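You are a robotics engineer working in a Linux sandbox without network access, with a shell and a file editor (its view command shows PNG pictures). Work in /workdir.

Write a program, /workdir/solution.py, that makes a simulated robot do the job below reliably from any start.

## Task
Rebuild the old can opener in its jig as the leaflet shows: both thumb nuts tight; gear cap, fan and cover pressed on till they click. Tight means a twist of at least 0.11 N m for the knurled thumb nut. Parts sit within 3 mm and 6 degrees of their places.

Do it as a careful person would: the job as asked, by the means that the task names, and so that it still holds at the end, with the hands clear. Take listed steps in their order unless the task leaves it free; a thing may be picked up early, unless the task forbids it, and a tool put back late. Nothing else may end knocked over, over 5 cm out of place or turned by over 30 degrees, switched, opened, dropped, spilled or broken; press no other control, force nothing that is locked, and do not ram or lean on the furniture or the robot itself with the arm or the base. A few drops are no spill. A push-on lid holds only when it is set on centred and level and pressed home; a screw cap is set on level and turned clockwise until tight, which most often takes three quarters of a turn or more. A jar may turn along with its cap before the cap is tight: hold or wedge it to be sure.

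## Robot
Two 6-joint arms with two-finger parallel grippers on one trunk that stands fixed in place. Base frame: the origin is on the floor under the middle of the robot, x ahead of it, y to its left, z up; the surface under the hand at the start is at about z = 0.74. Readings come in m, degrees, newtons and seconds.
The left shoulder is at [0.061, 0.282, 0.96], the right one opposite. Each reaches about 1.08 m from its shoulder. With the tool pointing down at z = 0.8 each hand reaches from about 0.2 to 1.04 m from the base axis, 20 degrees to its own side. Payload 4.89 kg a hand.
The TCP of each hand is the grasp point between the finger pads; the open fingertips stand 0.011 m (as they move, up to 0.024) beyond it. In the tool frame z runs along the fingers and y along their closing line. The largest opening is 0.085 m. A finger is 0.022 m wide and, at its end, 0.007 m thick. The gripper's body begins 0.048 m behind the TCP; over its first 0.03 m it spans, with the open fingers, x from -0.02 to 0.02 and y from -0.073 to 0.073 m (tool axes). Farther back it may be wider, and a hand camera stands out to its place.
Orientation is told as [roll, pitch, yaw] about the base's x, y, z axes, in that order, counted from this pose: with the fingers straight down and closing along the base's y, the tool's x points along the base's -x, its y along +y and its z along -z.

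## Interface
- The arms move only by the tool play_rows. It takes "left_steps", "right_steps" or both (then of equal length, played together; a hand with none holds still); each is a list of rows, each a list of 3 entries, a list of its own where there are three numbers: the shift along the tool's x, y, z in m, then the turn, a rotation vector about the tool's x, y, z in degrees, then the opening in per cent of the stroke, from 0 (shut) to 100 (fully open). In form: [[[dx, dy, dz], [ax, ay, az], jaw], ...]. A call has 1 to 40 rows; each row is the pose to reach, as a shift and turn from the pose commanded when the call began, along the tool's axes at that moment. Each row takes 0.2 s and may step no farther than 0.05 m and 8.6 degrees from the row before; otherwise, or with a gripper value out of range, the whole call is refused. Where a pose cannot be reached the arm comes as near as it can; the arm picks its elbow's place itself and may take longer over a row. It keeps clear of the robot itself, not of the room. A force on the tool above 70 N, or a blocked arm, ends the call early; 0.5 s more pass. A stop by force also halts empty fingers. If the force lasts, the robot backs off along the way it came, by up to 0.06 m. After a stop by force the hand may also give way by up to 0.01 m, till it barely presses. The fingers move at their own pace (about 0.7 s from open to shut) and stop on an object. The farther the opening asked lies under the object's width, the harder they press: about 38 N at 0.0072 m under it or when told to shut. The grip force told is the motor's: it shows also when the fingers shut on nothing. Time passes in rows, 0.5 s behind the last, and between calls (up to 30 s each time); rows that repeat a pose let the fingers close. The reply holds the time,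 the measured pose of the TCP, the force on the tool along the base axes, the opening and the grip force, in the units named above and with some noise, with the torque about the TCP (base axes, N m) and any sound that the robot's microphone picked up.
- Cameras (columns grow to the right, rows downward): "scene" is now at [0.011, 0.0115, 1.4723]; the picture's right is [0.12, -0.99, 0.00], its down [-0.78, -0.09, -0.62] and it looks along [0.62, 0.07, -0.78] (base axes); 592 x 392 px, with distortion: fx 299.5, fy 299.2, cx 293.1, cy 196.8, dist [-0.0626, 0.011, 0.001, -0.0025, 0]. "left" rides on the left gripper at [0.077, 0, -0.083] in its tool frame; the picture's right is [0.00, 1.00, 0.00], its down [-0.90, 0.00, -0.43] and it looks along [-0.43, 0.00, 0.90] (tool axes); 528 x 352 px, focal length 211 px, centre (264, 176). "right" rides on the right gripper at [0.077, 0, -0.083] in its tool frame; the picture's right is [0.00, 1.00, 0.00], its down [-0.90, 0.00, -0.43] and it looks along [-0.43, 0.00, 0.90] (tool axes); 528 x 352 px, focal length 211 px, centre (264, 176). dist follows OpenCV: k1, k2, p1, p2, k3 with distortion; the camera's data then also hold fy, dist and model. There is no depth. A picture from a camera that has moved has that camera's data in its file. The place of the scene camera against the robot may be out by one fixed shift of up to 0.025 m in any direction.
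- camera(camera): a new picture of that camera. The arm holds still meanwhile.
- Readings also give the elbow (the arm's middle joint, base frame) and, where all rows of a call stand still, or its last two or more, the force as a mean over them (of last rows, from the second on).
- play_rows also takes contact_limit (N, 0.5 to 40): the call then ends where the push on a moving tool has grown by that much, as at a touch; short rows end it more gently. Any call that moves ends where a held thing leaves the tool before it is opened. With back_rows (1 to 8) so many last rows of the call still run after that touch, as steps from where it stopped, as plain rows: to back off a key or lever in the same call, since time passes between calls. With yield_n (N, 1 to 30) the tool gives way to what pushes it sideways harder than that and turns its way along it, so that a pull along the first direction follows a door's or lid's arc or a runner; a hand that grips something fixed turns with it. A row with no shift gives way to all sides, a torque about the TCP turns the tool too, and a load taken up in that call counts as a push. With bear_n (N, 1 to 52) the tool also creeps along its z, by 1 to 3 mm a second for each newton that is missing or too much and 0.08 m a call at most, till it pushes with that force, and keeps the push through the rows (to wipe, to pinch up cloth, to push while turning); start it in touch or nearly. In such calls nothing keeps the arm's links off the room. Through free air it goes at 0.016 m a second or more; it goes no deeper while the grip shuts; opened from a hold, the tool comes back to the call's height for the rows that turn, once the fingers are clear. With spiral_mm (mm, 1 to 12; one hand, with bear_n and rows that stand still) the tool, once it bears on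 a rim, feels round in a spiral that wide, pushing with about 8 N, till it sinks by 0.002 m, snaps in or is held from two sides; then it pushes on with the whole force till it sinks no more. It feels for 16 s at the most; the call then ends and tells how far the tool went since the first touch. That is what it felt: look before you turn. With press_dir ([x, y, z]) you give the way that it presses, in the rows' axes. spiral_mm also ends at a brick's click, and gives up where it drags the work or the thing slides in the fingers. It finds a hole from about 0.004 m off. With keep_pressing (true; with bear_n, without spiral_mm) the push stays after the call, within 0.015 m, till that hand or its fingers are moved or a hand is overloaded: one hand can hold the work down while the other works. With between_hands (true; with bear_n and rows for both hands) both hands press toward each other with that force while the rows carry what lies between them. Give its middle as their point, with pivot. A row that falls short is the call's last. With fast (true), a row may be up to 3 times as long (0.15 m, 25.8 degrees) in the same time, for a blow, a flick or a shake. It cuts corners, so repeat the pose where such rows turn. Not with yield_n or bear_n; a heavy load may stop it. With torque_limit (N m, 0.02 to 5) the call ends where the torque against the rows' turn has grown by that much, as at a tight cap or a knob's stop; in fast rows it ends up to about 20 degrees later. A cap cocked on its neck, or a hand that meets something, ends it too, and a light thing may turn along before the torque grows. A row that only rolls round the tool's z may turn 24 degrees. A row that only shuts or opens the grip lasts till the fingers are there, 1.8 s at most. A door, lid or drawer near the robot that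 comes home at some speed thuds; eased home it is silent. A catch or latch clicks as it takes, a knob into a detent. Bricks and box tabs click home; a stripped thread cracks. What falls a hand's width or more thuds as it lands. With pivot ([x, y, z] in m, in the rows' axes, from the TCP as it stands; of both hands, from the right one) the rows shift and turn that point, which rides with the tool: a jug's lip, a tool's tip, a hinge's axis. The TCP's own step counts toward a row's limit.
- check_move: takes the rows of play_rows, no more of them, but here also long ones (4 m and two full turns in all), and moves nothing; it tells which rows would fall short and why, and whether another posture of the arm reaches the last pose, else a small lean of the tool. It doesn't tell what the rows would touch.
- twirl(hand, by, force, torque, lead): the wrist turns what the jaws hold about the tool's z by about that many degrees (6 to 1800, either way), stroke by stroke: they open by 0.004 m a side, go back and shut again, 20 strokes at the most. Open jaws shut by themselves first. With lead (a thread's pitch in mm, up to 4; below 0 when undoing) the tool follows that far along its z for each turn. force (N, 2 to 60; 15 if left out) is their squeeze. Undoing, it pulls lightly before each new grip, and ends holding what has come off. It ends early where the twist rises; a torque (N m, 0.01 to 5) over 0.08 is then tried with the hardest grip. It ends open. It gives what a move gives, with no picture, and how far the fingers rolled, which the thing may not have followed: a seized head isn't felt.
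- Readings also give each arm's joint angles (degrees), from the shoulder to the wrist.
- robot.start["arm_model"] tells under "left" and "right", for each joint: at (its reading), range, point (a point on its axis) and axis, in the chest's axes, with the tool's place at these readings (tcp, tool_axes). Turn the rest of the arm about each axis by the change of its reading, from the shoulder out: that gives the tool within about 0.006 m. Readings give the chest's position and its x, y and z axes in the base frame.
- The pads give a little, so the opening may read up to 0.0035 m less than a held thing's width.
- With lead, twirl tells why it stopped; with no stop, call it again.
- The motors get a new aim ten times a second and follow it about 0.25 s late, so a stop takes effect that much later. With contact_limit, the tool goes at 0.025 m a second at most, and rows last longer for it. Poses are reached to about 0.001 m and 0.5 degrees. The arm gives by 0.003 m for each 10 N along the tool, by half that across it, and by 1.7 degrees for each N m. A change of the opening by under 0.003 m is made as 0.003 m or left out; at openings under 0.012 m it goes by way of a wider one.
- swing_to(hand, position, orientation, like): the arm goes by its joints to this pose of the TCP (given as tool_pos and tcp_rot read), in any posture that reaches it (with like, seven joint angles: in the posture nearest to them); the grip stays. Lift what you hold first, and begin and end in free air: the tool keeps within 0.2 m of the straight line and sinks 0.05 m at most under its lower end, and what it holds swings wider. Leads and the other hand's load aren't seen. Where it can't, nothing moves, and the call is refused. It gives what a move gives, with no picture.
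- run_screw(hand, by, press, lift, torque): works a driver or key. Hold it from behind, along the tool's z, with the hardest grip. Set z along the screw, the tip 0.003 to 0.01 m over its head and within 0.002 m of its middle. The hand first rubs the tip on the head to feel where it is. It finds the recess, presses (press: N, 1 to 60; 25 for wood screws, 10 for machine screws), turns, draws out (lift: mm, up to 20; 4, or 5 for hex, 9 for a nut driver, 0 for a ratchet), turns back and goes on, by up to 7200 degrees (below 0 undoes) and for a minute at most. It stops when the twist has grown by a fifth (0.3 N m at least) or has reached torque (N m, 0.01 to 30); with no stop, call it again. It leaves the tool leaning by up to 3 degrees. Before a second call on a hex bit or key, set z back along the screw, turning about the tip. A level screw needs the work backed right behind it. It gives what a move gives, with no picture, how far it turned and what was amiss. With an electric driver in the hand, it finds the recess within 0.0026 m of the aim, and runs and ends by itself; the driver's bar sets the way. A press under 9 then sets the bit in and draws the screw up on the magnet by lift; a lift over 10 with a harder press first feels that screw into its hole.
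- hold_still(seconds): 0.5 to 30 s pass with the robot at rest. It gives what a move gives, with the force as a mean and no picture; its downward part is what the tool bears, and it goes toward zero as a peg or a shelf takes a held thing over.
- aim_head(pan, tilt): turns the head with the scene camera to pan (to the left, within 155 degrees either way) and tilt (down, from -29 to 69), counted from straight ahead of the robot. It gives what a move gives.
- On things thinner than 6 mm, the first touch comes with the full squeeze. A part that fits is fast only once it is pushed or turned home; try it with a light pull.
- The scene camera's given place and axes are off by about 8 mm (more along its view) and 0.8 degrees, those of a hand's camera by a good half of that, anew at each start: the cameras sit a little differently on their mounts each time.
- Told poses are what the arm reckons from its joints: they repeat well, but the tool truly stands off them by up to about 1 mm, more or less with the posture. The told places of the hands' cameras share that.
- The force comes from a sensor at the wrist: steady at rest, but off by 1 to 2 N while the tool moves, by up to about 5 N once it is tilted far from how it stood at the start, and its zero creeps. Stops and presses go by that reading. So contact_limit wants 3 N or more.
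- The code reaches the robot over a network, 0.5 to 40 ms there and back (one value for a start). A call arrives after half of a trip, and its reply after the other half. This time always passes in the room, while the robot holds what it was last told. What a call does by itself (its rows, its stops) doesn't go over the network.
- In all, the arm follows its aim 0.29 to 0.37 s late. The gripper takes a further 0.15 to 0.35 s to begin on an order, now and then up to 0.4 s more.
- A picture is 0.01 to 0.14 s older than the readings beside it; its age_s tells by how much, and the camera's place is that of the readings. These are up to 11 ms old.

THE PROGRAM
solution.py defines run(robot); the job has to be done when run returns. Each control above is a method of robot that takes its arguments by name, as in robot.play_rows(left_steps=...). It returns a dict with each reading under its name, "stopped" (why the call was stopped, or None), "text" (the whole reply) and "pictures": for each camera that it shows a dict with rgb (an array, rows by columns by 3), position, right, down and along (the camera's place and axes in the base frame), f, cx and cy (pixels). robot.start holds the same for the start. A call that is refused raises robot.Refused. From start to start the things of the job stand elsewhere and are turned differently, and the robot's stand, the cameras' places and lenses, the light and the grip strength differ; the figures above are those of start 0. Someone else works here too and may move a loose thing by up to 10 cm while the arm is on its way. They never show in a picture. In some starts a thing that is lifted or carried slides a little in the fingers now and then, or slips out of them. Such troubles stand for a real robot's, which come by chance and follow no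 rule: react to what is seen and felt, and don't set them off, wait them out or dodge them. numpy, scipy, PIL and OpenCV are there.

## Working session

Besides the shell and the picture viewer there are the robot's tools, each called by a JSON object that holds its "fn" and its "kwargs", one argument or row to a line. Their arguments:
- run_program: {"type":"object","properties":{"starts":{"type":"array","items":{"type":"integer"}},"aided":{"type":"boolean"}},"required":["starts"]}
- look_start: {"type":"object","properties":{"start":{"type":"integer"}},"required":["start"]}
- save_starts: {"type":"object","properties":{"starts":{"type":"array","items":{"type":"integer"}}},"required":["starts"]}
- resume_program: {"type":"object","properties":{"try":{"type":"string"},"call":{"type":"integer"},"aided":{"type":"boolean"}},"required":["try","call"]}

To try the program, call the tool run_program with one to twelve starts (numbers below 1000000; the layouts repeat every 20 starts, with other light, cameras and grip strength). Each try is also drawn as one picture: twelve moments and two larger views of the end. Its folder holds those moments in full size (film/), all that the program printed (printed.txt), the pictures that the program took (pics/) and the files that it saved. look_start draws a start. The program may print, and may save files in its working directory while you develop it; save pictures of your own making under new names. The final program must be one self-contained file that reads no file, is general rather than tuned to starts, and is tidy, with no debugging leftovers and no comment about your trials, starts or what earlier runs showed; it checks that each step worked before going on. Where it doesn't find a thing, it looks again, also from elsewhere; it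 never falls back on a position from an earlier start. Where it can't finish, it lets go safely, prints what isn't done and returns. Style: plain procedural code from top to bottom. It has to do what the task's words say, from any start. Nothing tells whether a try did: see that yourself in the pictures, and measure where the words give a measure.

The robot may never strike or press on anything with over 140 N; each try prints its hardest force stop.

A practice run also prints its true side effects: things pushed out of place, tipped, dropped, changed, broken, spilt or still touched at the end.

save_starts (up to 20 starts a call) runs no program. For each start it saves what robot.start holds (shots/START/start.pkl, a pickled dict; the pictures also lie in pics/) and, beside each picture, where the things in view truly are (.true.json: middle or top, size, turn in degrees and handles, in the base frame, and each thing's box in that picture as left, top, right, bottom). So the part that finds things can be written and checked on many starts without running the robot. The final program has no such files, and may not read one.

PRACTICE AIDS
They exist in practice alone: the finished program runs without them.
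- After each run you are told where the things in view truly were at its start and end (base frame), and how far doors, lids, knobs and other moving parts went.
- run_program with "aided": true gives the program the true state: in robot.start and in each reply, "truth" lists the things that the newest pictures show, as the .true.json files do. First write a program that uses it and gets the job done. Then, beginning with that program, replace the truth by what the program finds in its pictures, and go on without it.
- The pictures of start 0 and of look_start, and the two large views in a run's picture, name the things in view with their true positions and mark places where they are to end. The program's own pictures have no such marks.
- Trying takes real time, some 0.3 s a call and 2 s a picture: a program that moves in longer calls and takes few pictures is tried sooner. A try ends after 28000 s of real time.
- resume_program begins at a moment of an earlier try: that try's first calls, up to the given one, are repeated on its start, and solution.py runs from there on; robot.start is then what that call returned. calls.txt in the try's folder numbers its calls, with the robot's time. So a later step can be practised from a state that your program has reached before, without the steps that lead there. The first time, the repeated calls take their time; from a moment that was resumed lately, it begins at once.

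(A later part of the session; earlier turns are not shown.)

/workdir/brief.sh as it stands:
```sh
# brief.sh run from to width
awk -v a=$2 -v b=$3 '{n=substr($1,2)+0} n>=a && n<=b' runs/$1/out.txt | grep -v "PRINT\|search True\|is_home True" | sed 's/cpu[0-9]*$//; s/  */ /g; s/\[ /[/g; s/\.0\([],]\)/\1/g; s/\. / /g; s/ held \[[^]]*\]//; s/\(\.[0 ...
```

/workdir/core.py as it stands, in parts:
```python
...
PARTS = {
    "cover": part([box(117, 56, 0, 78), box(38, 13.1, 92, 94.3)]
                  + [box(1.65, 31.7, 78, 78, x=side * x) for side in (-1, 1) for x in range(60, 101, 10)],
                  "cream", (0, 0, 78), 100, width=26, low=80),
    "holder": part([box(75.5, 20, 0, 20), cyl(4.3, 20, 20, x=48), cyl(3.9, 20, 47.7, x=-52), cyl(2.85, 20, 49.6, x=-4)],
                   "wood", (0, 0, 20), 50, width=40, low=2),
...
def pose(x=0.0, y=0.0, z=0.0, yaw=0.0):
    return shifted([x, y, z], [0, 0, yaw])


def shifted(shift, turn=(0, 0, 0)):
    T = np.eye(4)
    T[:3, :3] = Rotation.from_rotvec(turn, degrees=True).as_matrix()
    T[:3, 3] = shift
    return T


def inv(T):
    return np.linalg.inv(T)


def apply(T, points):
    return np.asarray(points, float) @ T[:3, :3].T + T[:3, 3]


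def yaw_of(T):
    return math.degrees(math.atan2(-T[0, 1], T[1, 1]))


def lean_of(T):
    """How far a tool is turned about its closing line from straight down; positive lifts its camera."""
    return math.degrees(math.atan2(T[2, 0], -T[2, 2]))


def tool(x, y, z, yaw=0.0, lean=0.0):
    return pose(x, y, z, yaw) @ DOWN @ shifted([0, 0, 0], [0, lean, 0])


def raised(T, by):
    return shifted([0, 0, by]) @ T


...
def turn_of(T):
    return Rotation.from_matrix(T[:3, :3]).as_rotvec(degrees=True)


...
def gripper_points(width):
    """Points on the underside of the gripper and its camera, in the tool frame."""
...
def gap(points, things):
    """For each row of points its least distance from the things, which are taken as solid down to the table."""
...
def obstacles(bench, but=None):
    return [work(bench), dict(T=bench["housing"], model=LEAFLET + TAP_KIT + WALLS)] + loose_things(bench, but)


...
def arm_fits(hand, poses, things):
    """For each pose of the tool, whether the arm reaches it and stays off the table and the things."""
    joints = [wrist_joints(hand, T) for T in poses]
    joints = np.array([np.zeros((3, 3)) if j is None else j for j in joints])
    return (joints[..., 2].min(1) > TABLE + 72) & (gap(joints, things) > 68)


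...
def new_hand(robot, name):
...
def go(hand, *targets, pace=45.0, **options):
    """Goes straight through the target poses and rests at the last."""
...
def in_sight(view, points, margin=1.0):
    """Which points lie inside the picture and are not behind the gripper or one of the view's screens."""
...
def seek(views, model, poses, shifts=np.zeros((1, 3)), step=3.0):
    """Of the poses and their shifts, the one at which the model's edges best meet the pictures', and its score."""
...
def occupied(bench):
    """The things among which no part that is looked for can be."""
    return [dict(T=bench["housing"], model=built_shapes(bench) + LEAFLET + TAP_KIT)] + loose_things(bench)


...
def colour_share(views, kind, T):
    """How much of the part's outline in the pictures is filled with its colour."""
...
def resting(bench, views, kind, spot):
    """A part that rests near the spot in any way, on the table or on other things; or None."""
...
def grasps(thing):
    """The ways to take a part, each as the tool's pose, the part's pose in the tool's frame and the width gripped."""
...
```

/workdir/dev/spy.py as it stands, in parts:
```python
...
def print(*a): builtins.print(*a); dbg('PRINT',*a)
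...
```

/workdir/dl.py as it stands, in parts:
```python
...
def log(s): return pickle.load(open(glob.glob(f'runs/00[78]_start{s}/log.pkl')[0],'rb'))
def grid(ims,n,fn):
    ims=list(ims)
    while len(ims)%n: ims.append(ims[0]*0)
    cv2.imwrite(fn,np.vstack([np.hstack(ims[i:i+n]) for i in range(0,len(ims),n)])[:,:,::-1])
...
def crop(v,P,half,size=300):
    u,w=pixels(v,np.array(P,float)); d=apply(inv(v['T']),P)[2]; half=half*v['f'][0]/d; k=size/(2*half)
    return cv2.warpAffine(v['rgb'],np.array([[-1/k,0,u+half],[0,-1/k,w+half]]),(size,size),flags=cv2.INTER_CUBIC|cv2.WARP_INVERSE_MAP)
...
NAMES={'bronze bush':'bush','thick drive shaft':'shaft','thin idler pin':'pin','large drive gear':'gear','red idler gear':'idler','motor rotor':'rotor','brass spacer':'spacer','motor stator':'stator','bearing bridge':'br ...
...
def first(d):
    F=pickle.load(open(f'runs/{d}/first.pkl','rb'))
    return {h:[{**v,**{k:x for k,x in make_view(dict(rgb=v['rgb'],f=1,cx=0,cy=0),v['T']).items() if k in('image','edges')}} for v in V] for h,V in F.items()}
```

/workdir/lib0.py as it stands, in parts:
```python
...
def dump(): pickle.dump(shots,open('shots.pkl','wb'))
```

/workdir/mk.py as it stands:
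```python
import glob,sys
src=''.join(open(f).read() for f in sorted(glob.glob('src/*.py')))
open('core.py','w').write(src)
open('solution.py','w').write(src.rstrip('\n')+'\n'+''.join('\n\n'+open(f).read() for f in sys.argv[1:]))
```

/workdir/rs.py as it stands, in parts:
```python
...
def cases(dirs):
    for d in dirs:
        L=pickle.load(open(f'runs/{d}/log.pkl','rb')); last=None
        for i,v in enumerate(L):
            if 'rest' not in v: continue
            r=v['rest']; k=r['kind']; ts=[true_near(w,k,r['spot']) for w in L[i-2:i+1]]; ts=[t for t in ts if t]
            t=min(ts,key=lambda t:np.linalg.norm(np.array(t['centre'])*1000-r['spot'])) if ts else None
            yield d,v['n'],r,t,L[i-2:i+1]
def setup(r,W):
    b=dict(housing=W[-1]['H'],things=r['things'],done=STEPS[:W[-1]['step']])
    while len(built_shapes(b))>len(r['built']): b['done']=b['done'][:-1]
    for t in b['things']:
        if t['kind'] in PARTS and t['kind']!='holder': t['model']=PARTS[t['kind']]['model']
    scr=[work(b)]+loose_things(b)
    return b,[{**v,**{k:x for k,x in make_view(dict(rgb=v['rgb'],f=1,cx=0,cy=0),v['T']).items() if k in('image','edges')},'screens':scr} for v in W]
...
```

View /workdir/runs/020_start7/film.png

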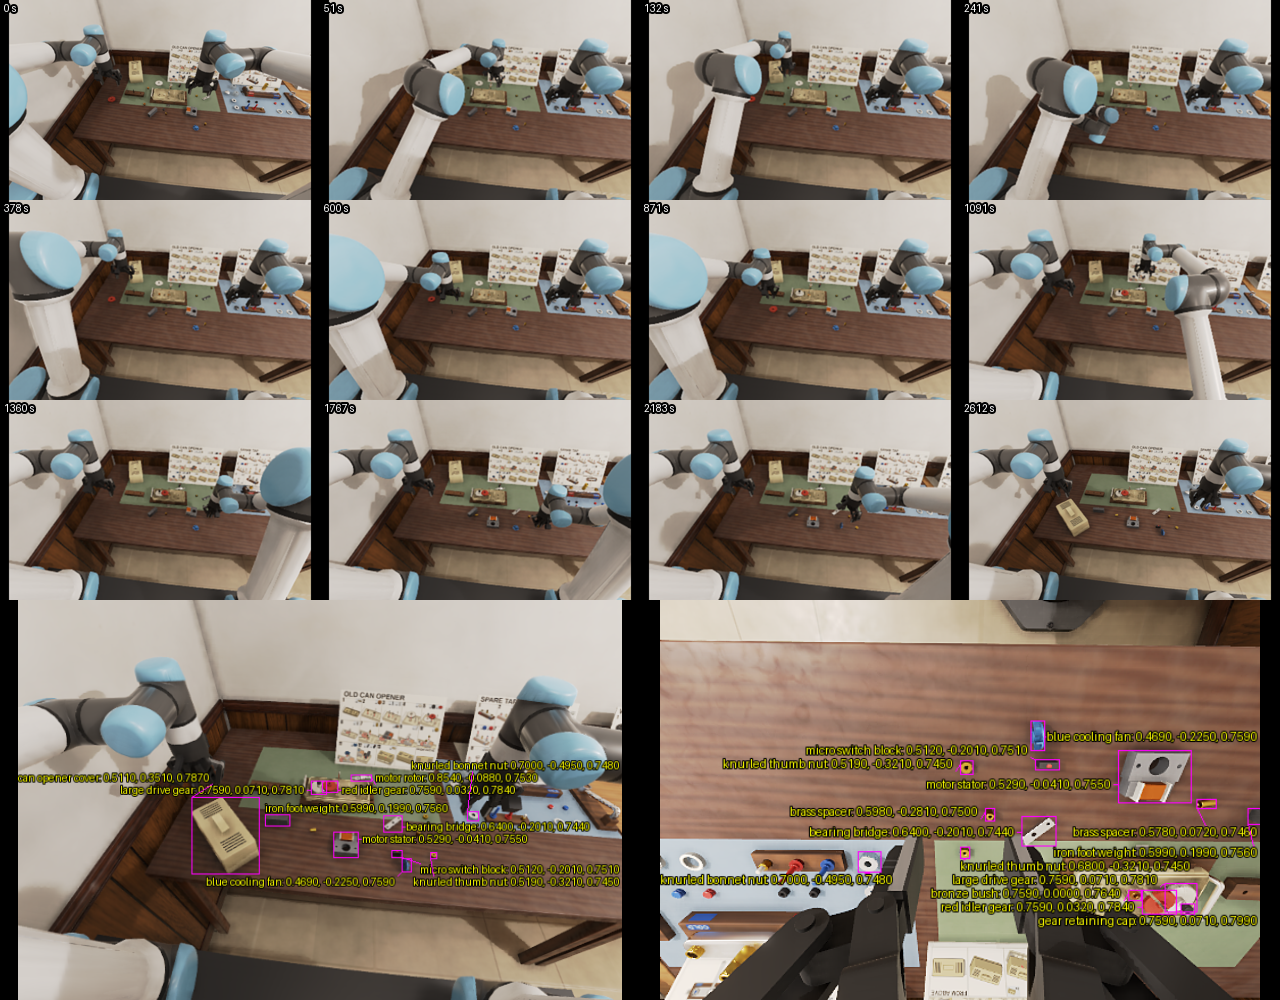

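```bash
cd /workdir; cat > t11.py <<'EOF'
from rs import *
want={('020_start16',152),('020_start7',937),('020_start7',502),('020_start7',652),('020_start19',846),('020_start16',1015)}
ims=[]
for d,n,r,t,W in cases(['020_start16','020_start7','020_start19']):
    if (d,n) in want:
        P=np.array(t['centre'])*1000; print(d,n,r['kind'],t); ims+=[crop(v,P,55,260) for v in W]
grid(ims,6,'v/a.png')
L=pickle.load(open('runs/020_start16/log.pkl','rb'))
for v in L:
    if 1015<v['n']<1030: print(v['n'],v['tag'],v['hand'],v['tool'][:3,3],yaw_of(v['tool']),lean_of(v['tool']))
EOF
python3 t11.py; sed -n 1016,1027p runs/020_start16/calls.txt | tr '\n' ';'; sh brief.sh 020_start7 490 510 
```

```text
020_start16 152 shaft {'name': 'thick drive shaft', 'centre': [0.618, 0.347, 0.764], 'size': [0.008, 0.008, 0.044], 'yaw': -75.0, 'tilt': 90, 'foot_top_z': [0.759, 0.769]}
020_start16 1015 spacer {'name': 'brass spacer', 'centre': [0.349, -0.31, 0.75], 'size': [0.012, 0.012, 0.02], 'yaw': -121.0, 'tilt': 0, 'foot_top_z': [0.74, 0.76]}
020_start7 652 spacer {'name': 'brass spacer', 'centre': [0.578, 0.072, 0.746], 'size': [0.012, 0.012, 0.02], 'yaw': -168.0, 'tilt': 90, 'foot_top_z': [0.739, 0.753]}
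020_start7 937 fan {'name': 'blue cooling fan', 'centre': [0.517, -0.222, 0.759], 'size': [0.038, 0.038, 0.012], 'yaw': 4.0, 'tilt': 94, 'foot_top_z': [0.732, 0.786]}
020_start19 846 spacer {'name': 'brass spacer', 'centre': [0.871, 0.052, 0.746], 'size': [0.012, 0.012, 0.02], 'yaw': -66.0, 'tilt': 90, 'foot_top_z': [0.738, 0.754]}
1018 pick left [ 363.2 -231.7  903.8] -0.0003490670909353823 0.1000006092366954
1020 pick left [ 363.6 -232.7  902.9] -0.00017453301380864817 0.10000015230859391
1028 inspect right [ 352.9 -318.9  876.4] -65.1998254669862 0.10000015230859388
1016 2036.9 s play_rows;1017 2041.2 s play_rows;1018 2041.2 s camera;1019 2042.2 s play_rows;1020 2042.2 s camera;1021 2043.1 s play_rows;1022 2044.2 s play_rows;1023 2045.5 s play_rows;1024 2046.8 s play_rows;1025 2048.1 s play_rows;1026 2053.2 s play_rows;1027 2057.1 s play_rows;#503 t988 inspect rotor spot [21 75 44.] -> None TRUE [([99, -86, 13], 90)] 
#510 t1016 inspect rotor spot [99 -90 22.] -> [98 -86 13.] tilt 90 TRUE [([99, -86, 13], 90)] 
#510 t1016 pick TROUBLE there is no room to take the rotor 
```

View /workdir/v/a.png

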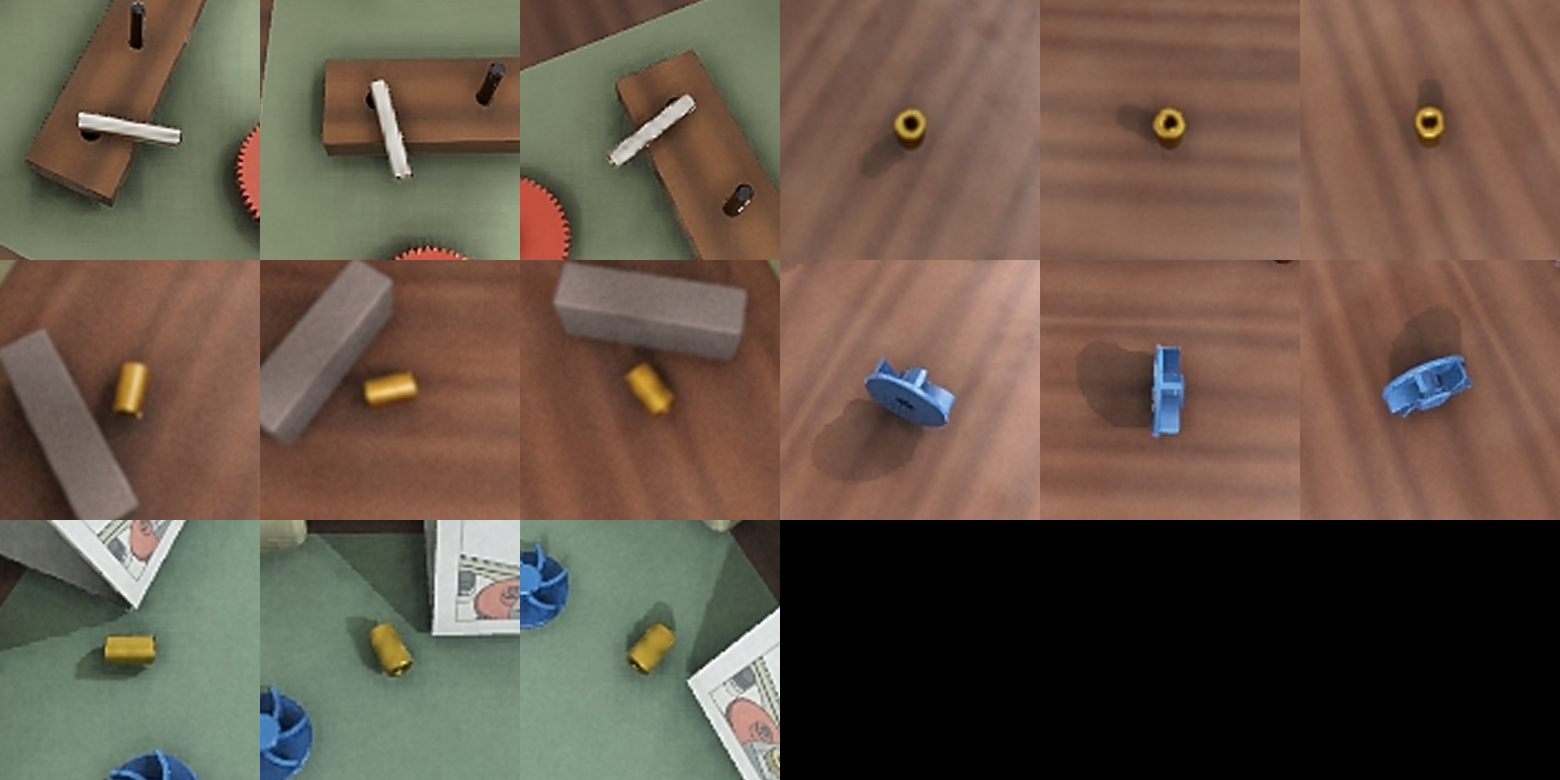

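```bash
cd /workdir; cat > t12.py <<'EOF'
from rs import *
HANDS=[dict(name=n,side=sd,shoulder=np.array([60,420*sd,960.])) for n,sd in (('right',-1),('left',1))]
for d,n,r,t,W in cases(['020_start16','020_start7','020_start19']):
    if (d,n) in {('020_start7',510),('020_start7',652),('020_start19',846)}:
        b,V=setup(r,W); th=r['result']; th['model']=PARTS[th['kind']]['model']; others=obstacles(b); print(d,n,th['kind'],th['T'][:3,2])
        for G,held,w in grasps(th):
            rooms=[gap(apply(raised(G,2.5),gripper_points(w+5)),[o]) for o in others]; i=int(np.argmin(rooms))
            print('  yaw %.0f lean %.0f room %.1f %s'%(yaw_of(G),lean_of(G),rooms[i],others[i].get('kind',i)),[int(arm_fits(h,[G],others)[0]) for h in HANDS],end=';')
        print()
    if (d,n)==('020_start16',152):
        b,V=setup(r,W); m=PARTS['shaft']['model']; c=np.array(t['centre'])*1000
        poses=[pose(*c,y)@shifted([0,0,0],[0,90,0])@pose(z=-21.8) for y in range(0,180,3)]
        T,s=seek(V,m,poses); print('true',s,T[:3,2],colour_share(V,'shaft',T),gap(apply(T,PARTS['shaft']['mark'])[None],occupied(b)),[(x['kind'],x['sure']) for x in b['things']][:5])
EOF
python3 t12.py; cat > dev/reach.py <<'EOF'
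def run(robot):
    rng=np.random.default_rng(0); hand=new_hand(robot,'right'); out=[]
    go(hand,tool(450,-300,950))
    for k in range(260):
        T=tool(rng.uniform(240,440),rng.uniform(-560,100),770,rng.choice([0,rng.uniform(-150,150)]),rng.choice([0,0,rng.uniform(-35,55)]))
        mid=tool(*T[:2,3],900,yaw_of(T),lean_of(T))
        rows=[[(P[:3,3]/1000).tolist(),turn_of(P).tolist(),100] for P in (inv(hand['pose'])@mid,inv(hand['pose'])@T)]
        try: r=robot.check_move(right_steps=rows)['text']
        except robot.Refused as e: r='REFUSED '+str(e)
        out.append((T,r))
    import pickle; pickle.dump((hand['shoulder'],out),open('reach.pkl','wb'))
EOF
python3 mk.py dev/reach.py
```

```text
true 0.7222705185046958 [0.97 0.26 0.  ] 0.446481367434008 4.0 [('cover', True), ('holder', True), ('stator', True), ('gear', True), ('idler', True)]
020_start7 510 rotor [ 0.2  -0.98 -0.  ]
  yaw -78 lean -35 room -7.0 0 [1, 1];  yaw -78 lean -20 room -4.8 0 [1, 1];  yaw -78 lean 0 room -2.0 switch [1, 0];  yaw -78 lean 20 room -0.8 0 [1, 0];  yaw -78 lean 40 room -0.3 0 [1, 0];  yaw -78 lean 55 room -1.0 0 [1, 0];  yaw 102 lean -35 room -0.4 0 [1, 0];  yaw 102 lean -20 room -0.8 0 [1, 0];  yaw 102 lean 0 room -2.0 switch [1, 0];  yaw 102 lean 20 room -4.8 0 [1, 1];  yaw 102 lean 40 room -6.9 0 [0, 1];  yaw 102 lean 55 room -6.9 0 [0, 0];
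020_start7 652 spacer [-0.23  0.97  0.  ]
  yaw 104 lean -35 room -3.6 weight [1, 1];  yaw 104 lean -20 room -6.6 weight [1, 1];  yaw 104 lean 0 room -9.9 weight [1, 1];  yaw 104 lean 20 room -8.5 weight [1, 1];  yaw 104 lean 40 room -9.7 weight [1, 1];  yaw 104 lean 55 room -9.0 weight [1, 1];  yaw -76 lean -35 room -10.0 weight [1, 1];  yaw -76 lean -20 room -8.5 weight [1, 1];  yaw -76 lean 0 room -9.9 weight [1, 1];  yaw -76 lean 20 room -6.6 weight [1, 1];  yaw -76 lean 40 room -3.1 weight [1, 1];  yaw -76 lean 55 room -1.5 weight [1, 1];
020_start19 846 spacer [0.87 0.49 0.  ]
  yaw 29 lean -35 room -9.9 1 [1, 1];  yaw 29 lean -20 room -9.4 1 [1, 1];  yaw 29 lean 0 room -14.1 1 [0, 1];  yaw 29 lean 20 room -24.2 1 [0, 0];  yaw 29 lean 40 room -23.4 cover [0, 0];  yaw 29 lean 55 room -27.7 cover [0, 0];  yaw -151 lean -35 room -46.0 cover [0, 0];  yaw -151 lean -20 room -24.2 1 [0, 0];  yaw -151 lean 0 room -14.1 1 [0, 1];  yaw -151 lean 20 room -9.4 1 [0, 1];  yaw -151 lean 40 room -9.5 1 [0, 1];  yaw -151 lean 55 room -8.9 1 [0, 0];
```

{"fn": "run_program", "kwargs": {
  "starts": [16],
  "aided": true
}}

```text
start 16: the program ran to its end; ended at 5 s after 261 calls; force stops 0; side effects: none; picture: runs/021_start16/film.png
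truly, at the start (base frame, m): bronze bush middle [0.533, 0.236, 0.747], turned -68.0 degrees; bronze bush middle [0.47, 0.395, 0.747], turned 168.0 degrees; thick drive shaft middle [0.633, 0.353, 0.766], turned -89.0 degrees; large drive gear middle [0.356, 0.15, 0.749], turned -99.0 degrees; red idler gear middle [0.544, 0.331, 0.753], turned -33.0 degrees; motor rotor middle [0.769, 0.014, 0.782], turned 122.0 degrees; brass spacer middle [0.615, -0.15, 0.75], turned 130.0 degrees; brass spacer middle [0.589, -0.247, 0.75], turned 148.0 degrees; motor stator middle [0.418, -0.173, 0.755], turned -171.0 degrees; bearing bridge middle [0.513, -0.266, 0.744], turned -101.0 degrees; micro switch block middle [0.655, -0.26, 0.751], turned -61.0 degrees; iron foot weight middle [0.543, -0.151, 0.756], turned -174.0 degrees; gear retaining cap middle [0.437, 0.068, 0.745], turned 80.0 degrees; knurled thumb nut middle [0.738, -0.137, 0.745], turned -75.0 degrees; knurled thumb nut middle [0.481, 0.044, 0.745], turned -1.0 degrees; blue cooling fan middle [0.737, -0.25, 0.746], turned -30.0 degrees
truly, at the end (base frame, m): bronze bush middle [0.533, 0.236, 0.747], turned -68.0 degrees; bronze bush middle [0.47, 0.395, 0.747], turned 168.0 degrees; thick drive shaft middle [0.633, 0.353, 0.766], turned -89.0 degrees; large drive gear middle [0.356, 0.15, 0.749], turned -99.0 degrees; red idler gear middle [0.544, 0.331, 0.753], turned -33.0 degrees; motor rotor middle [0.769, 0.014, 0.782], turned 122.0 degrees; brass spacer middle [0.615, -0.15, 0.75], turned 130.0 degrees; brass spacer middle [0.589, -0.247, 0.75], turned 148.0 degrees; motor stator middle [0.418, -0.173, 0.755], turned -171.0 degrees; bearing bridge middle [0.513, -0.266, 0.744], turned -101.0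 degrees; micro switch block middle [0.655, -0.26, 0.751], turned -61.0 degrees; iron foot weight middle [0.543, -0.151, 0.756], turned -174.0 degrees; gear retaining cap middle [0.437, 0.068, 0.745], turned 80.0 degrees; knurled thumb nut middle [0.738, -0.137, 0.745], turned -75.0 degrees; knurled thumb nut middle [0.481, 0.044, 0.745], turned -1.0 degrees; blue cooling fan middle [0.737, -0.25, 0.746], turned -30.0 degrees
```

```bash
cd /workdir; cat > t13.py <<'EOF'
from dl import *
from collections import Counter
sh,out=pickle.load(open('runs/021_start16/reach.pkl','rb')); print(sh)
print(Counter(re.sub(r'[-\d.]+','#',r)[:200] for T,r in out).most_common(6))
rows=[]
for T,r in out:
    centre = T[:3, 3] - 242 * T[:3, 2]; dx, dy, _ = centre - sh
    azimuth = math.atan2(dy, dx) - math.asin(134 / max(134, math.hypot(dx, dy)))
    normal = np.array([-math.sin(azimuth), math.cos(azimuth), 0]); forward = np.cross(T[:3, 2], normal)
    middle = centre - 100 * forward / np.linalg.norm(forward); f = middle - 127 * normal
    roll = math.degrees(math.atan2(forward @ T[:3, 1], -forward @ T[:3, 0]))
    rows.append((('short' in r and 'no row' not in r.lower()),f[0],np.linalg.norm(f-sh),roll,centre[0],T[0,3],T[1,3],lean_of(T),yaw_of(T),r[:0]))
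A=np.array([r[:9] for r in rows],float); pickle.dump(A,open('A.pkl','wb'))
for lo in range(-100,400,30):
    m=(A[:,1]>=lo)&(A[:,1]<lo+30)&(abs(A[:,3])<160)
    if m.any(): print(lo,int(m.sum()),int(A[m,0].sum()),np.sort(A[m&(A[:,0]>0),2]).round()[-3:],np.sort(A[m&(A[:,0]==0),2]).round()[:3])
EOF
python3 t13.py
```

```text
[  59.9 -420.   959.9]
[('every row is in reach', 213), ("right hand would fall short: row # (row #: the arm would meet the robot's body; short by # m and # degrees; no clear posture reaches the last pose from here; it does with the tool turned by [#, #, #] ", 19), ("right hand would fall short: row # (row #: the arm would meet the robot's body; short by # m and # degrees; another posture of the arm reaches the last pose)", 12), ("right hand would fall short: row #, # (row #: the arm would meet the robot's body; short by # m and # degrees; another posture of the arm reaches the last pose)", 9), ('right hand would fall short: row #, # (row #: joint # at its end (# is at the shoulder); short by # m and # degrees; another posture of the arm reaches the last pose)', 4), ("right hand would fall short: row #, # (row #: the arm would meet the robot's body; short by # m and # degrees; no clear posture reaches the last pose from here; it does with the tool turned by [#, #, ", 3)]
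-40 1 1 [99.] []
80 9 9 [70. 76. 95.] []
110 12 12 [107. 113. 122.] []
140 13 11 [137. 140. 166.] [149. 160.]
170 15 9 [138. 141. 143.] [150. 153. 163.]
200 22 0 [] [152. 153. 161.]
230 31 0 [] [175. 183. 185.]
260 38 0 [] [212. 214. 221.]
290 30 0 [] [240. 249. 254.]
320 25 0 [] [270. 271. 272.]
350 18 0 [] [308. 310. 312.]
380 17 0 [] [337. 343. 350.]
```

```bash
cd /workdir
cat > t14.py <<'EOF'
from dl import *
best={}
for d in ('020_start7','020_start8','020_start19','020_start16'):
    for v in pickle.load(open(f'runs/{d}/log.pkl','rb')):
        if v['tag'] not in('pick','inspect'): continue
        for t in v['truth'] or []:
            k=NAMES.get(t['name'])
            if k in('nut','spacer','bridge','pin','shaft') and t['tilt'] in(0,180) and t['foot_top_z'][0]<.745:
                P=np.array(t['centre'])*1000; dist=np.linalg.norm(P-v['T'][:3,3]); key=(k,d,t['tilt'])
                if in_sight(dict(v,screens=[]),P[None]+[0,0,4])[0] and dist<best.get(key,(200,))[0]: best[key]=(dist,crop(v,P+[0,0,t['size'][2]*350],16 if k!='bridge' else 45,210))
ims=[]
for (k,d,tl) in sorted(best):
    if tl==180 and (k,d,0) in best: ims+=[best[k,d,0][1],best[k,d,180][1]]; print(k,d)
grid(ims,6,'v/a.png')
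EOF
python3 t14.py
```

```text
Traceback (most recent call last):
  File "/workdir/t14.py", line 10, in <module>
    if in_sight(dict(v,screens=[]),P[None]+[0,0,4])[0] and dist<best.get(key,(200,))[0]: best[key]=(dist,crop(v,P+[0,0,t['size'][2]*350],16 if k!='bridge' else 45,210))
       ~~~~~~~~^^^^^^^^^^^^^^^^^^^^^^^^^^^^^^^^^^^^
  File "/workdir/core.py", line 490, in in_sight
    seen = (uv > 2).all(1) & (uv < np.array(view["image"].shape[1::-1]) - 3).all(1)
                                            ~~~~^^^^^^^^^
KeyError: 'image'
```

```bash
cd /workdir; sed -i "s/dict(v,screens=\[\])/dict(v,screens=[],image=v['rgb'])/" t14.py; python3 t14.py
```

```text
bridge 020_start19
bridge 020_start7
nut 020_start16
nut 020_start19
nut 020_start7
pin 020_start7
shaft 020_start19
spacer 020_start16
spacer 020_start19
```

View /workdir/v/a.png

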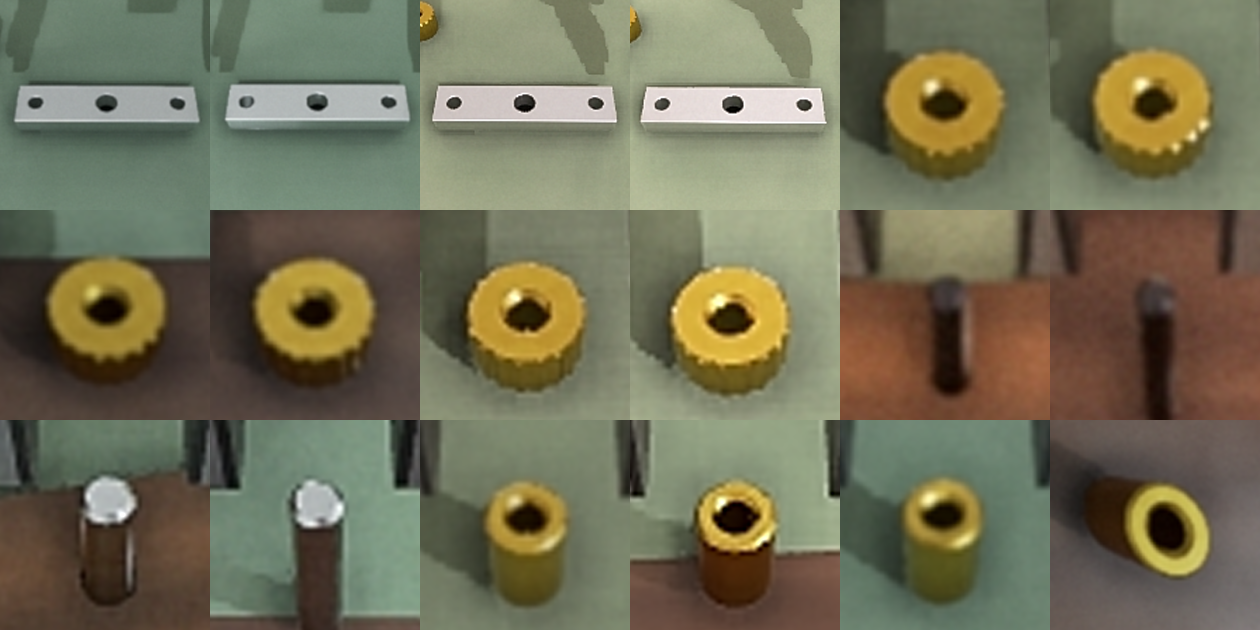

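```bash
cd /workdir && ls && wc -l src/*
```

```text
A.pkl
a1
a2
ba0.py
brief.sh
cal0.npy
cals.pkl
cals_told.pkl
cals_tool.pkl
core.py
core_old.py
dev
dev_old
dl.py
e1.py
edit.py
eng.py
fitb.py
fitbase.py
fitparts.py
geo.py
lib0.py
mk.py
mkthings.py
o1
o2
pics
rs.py
runs
shots
show.sh
solution.py
src
src_old
start0
t1.py
t10.py
t11.py
t12.py
t13.py
t14.py
t2.py
t3.py
t4.py
t5.py
t6.py
t7.py
t8.py
t9.py
tcal.py
things.pkl
v
   23 src/10_head.py
   95 src/20_shapes.py
  123 src/30_geom.py
   85 src/35_room.py
  124 src/40_arm.py
  149 src/50_eye.py
   37 src/55_cal.py
  271 src/60_find.py
  169 src/70_hold.py
  137 src/80_fit.py
   26 src/90_run.py
 1239 total
```

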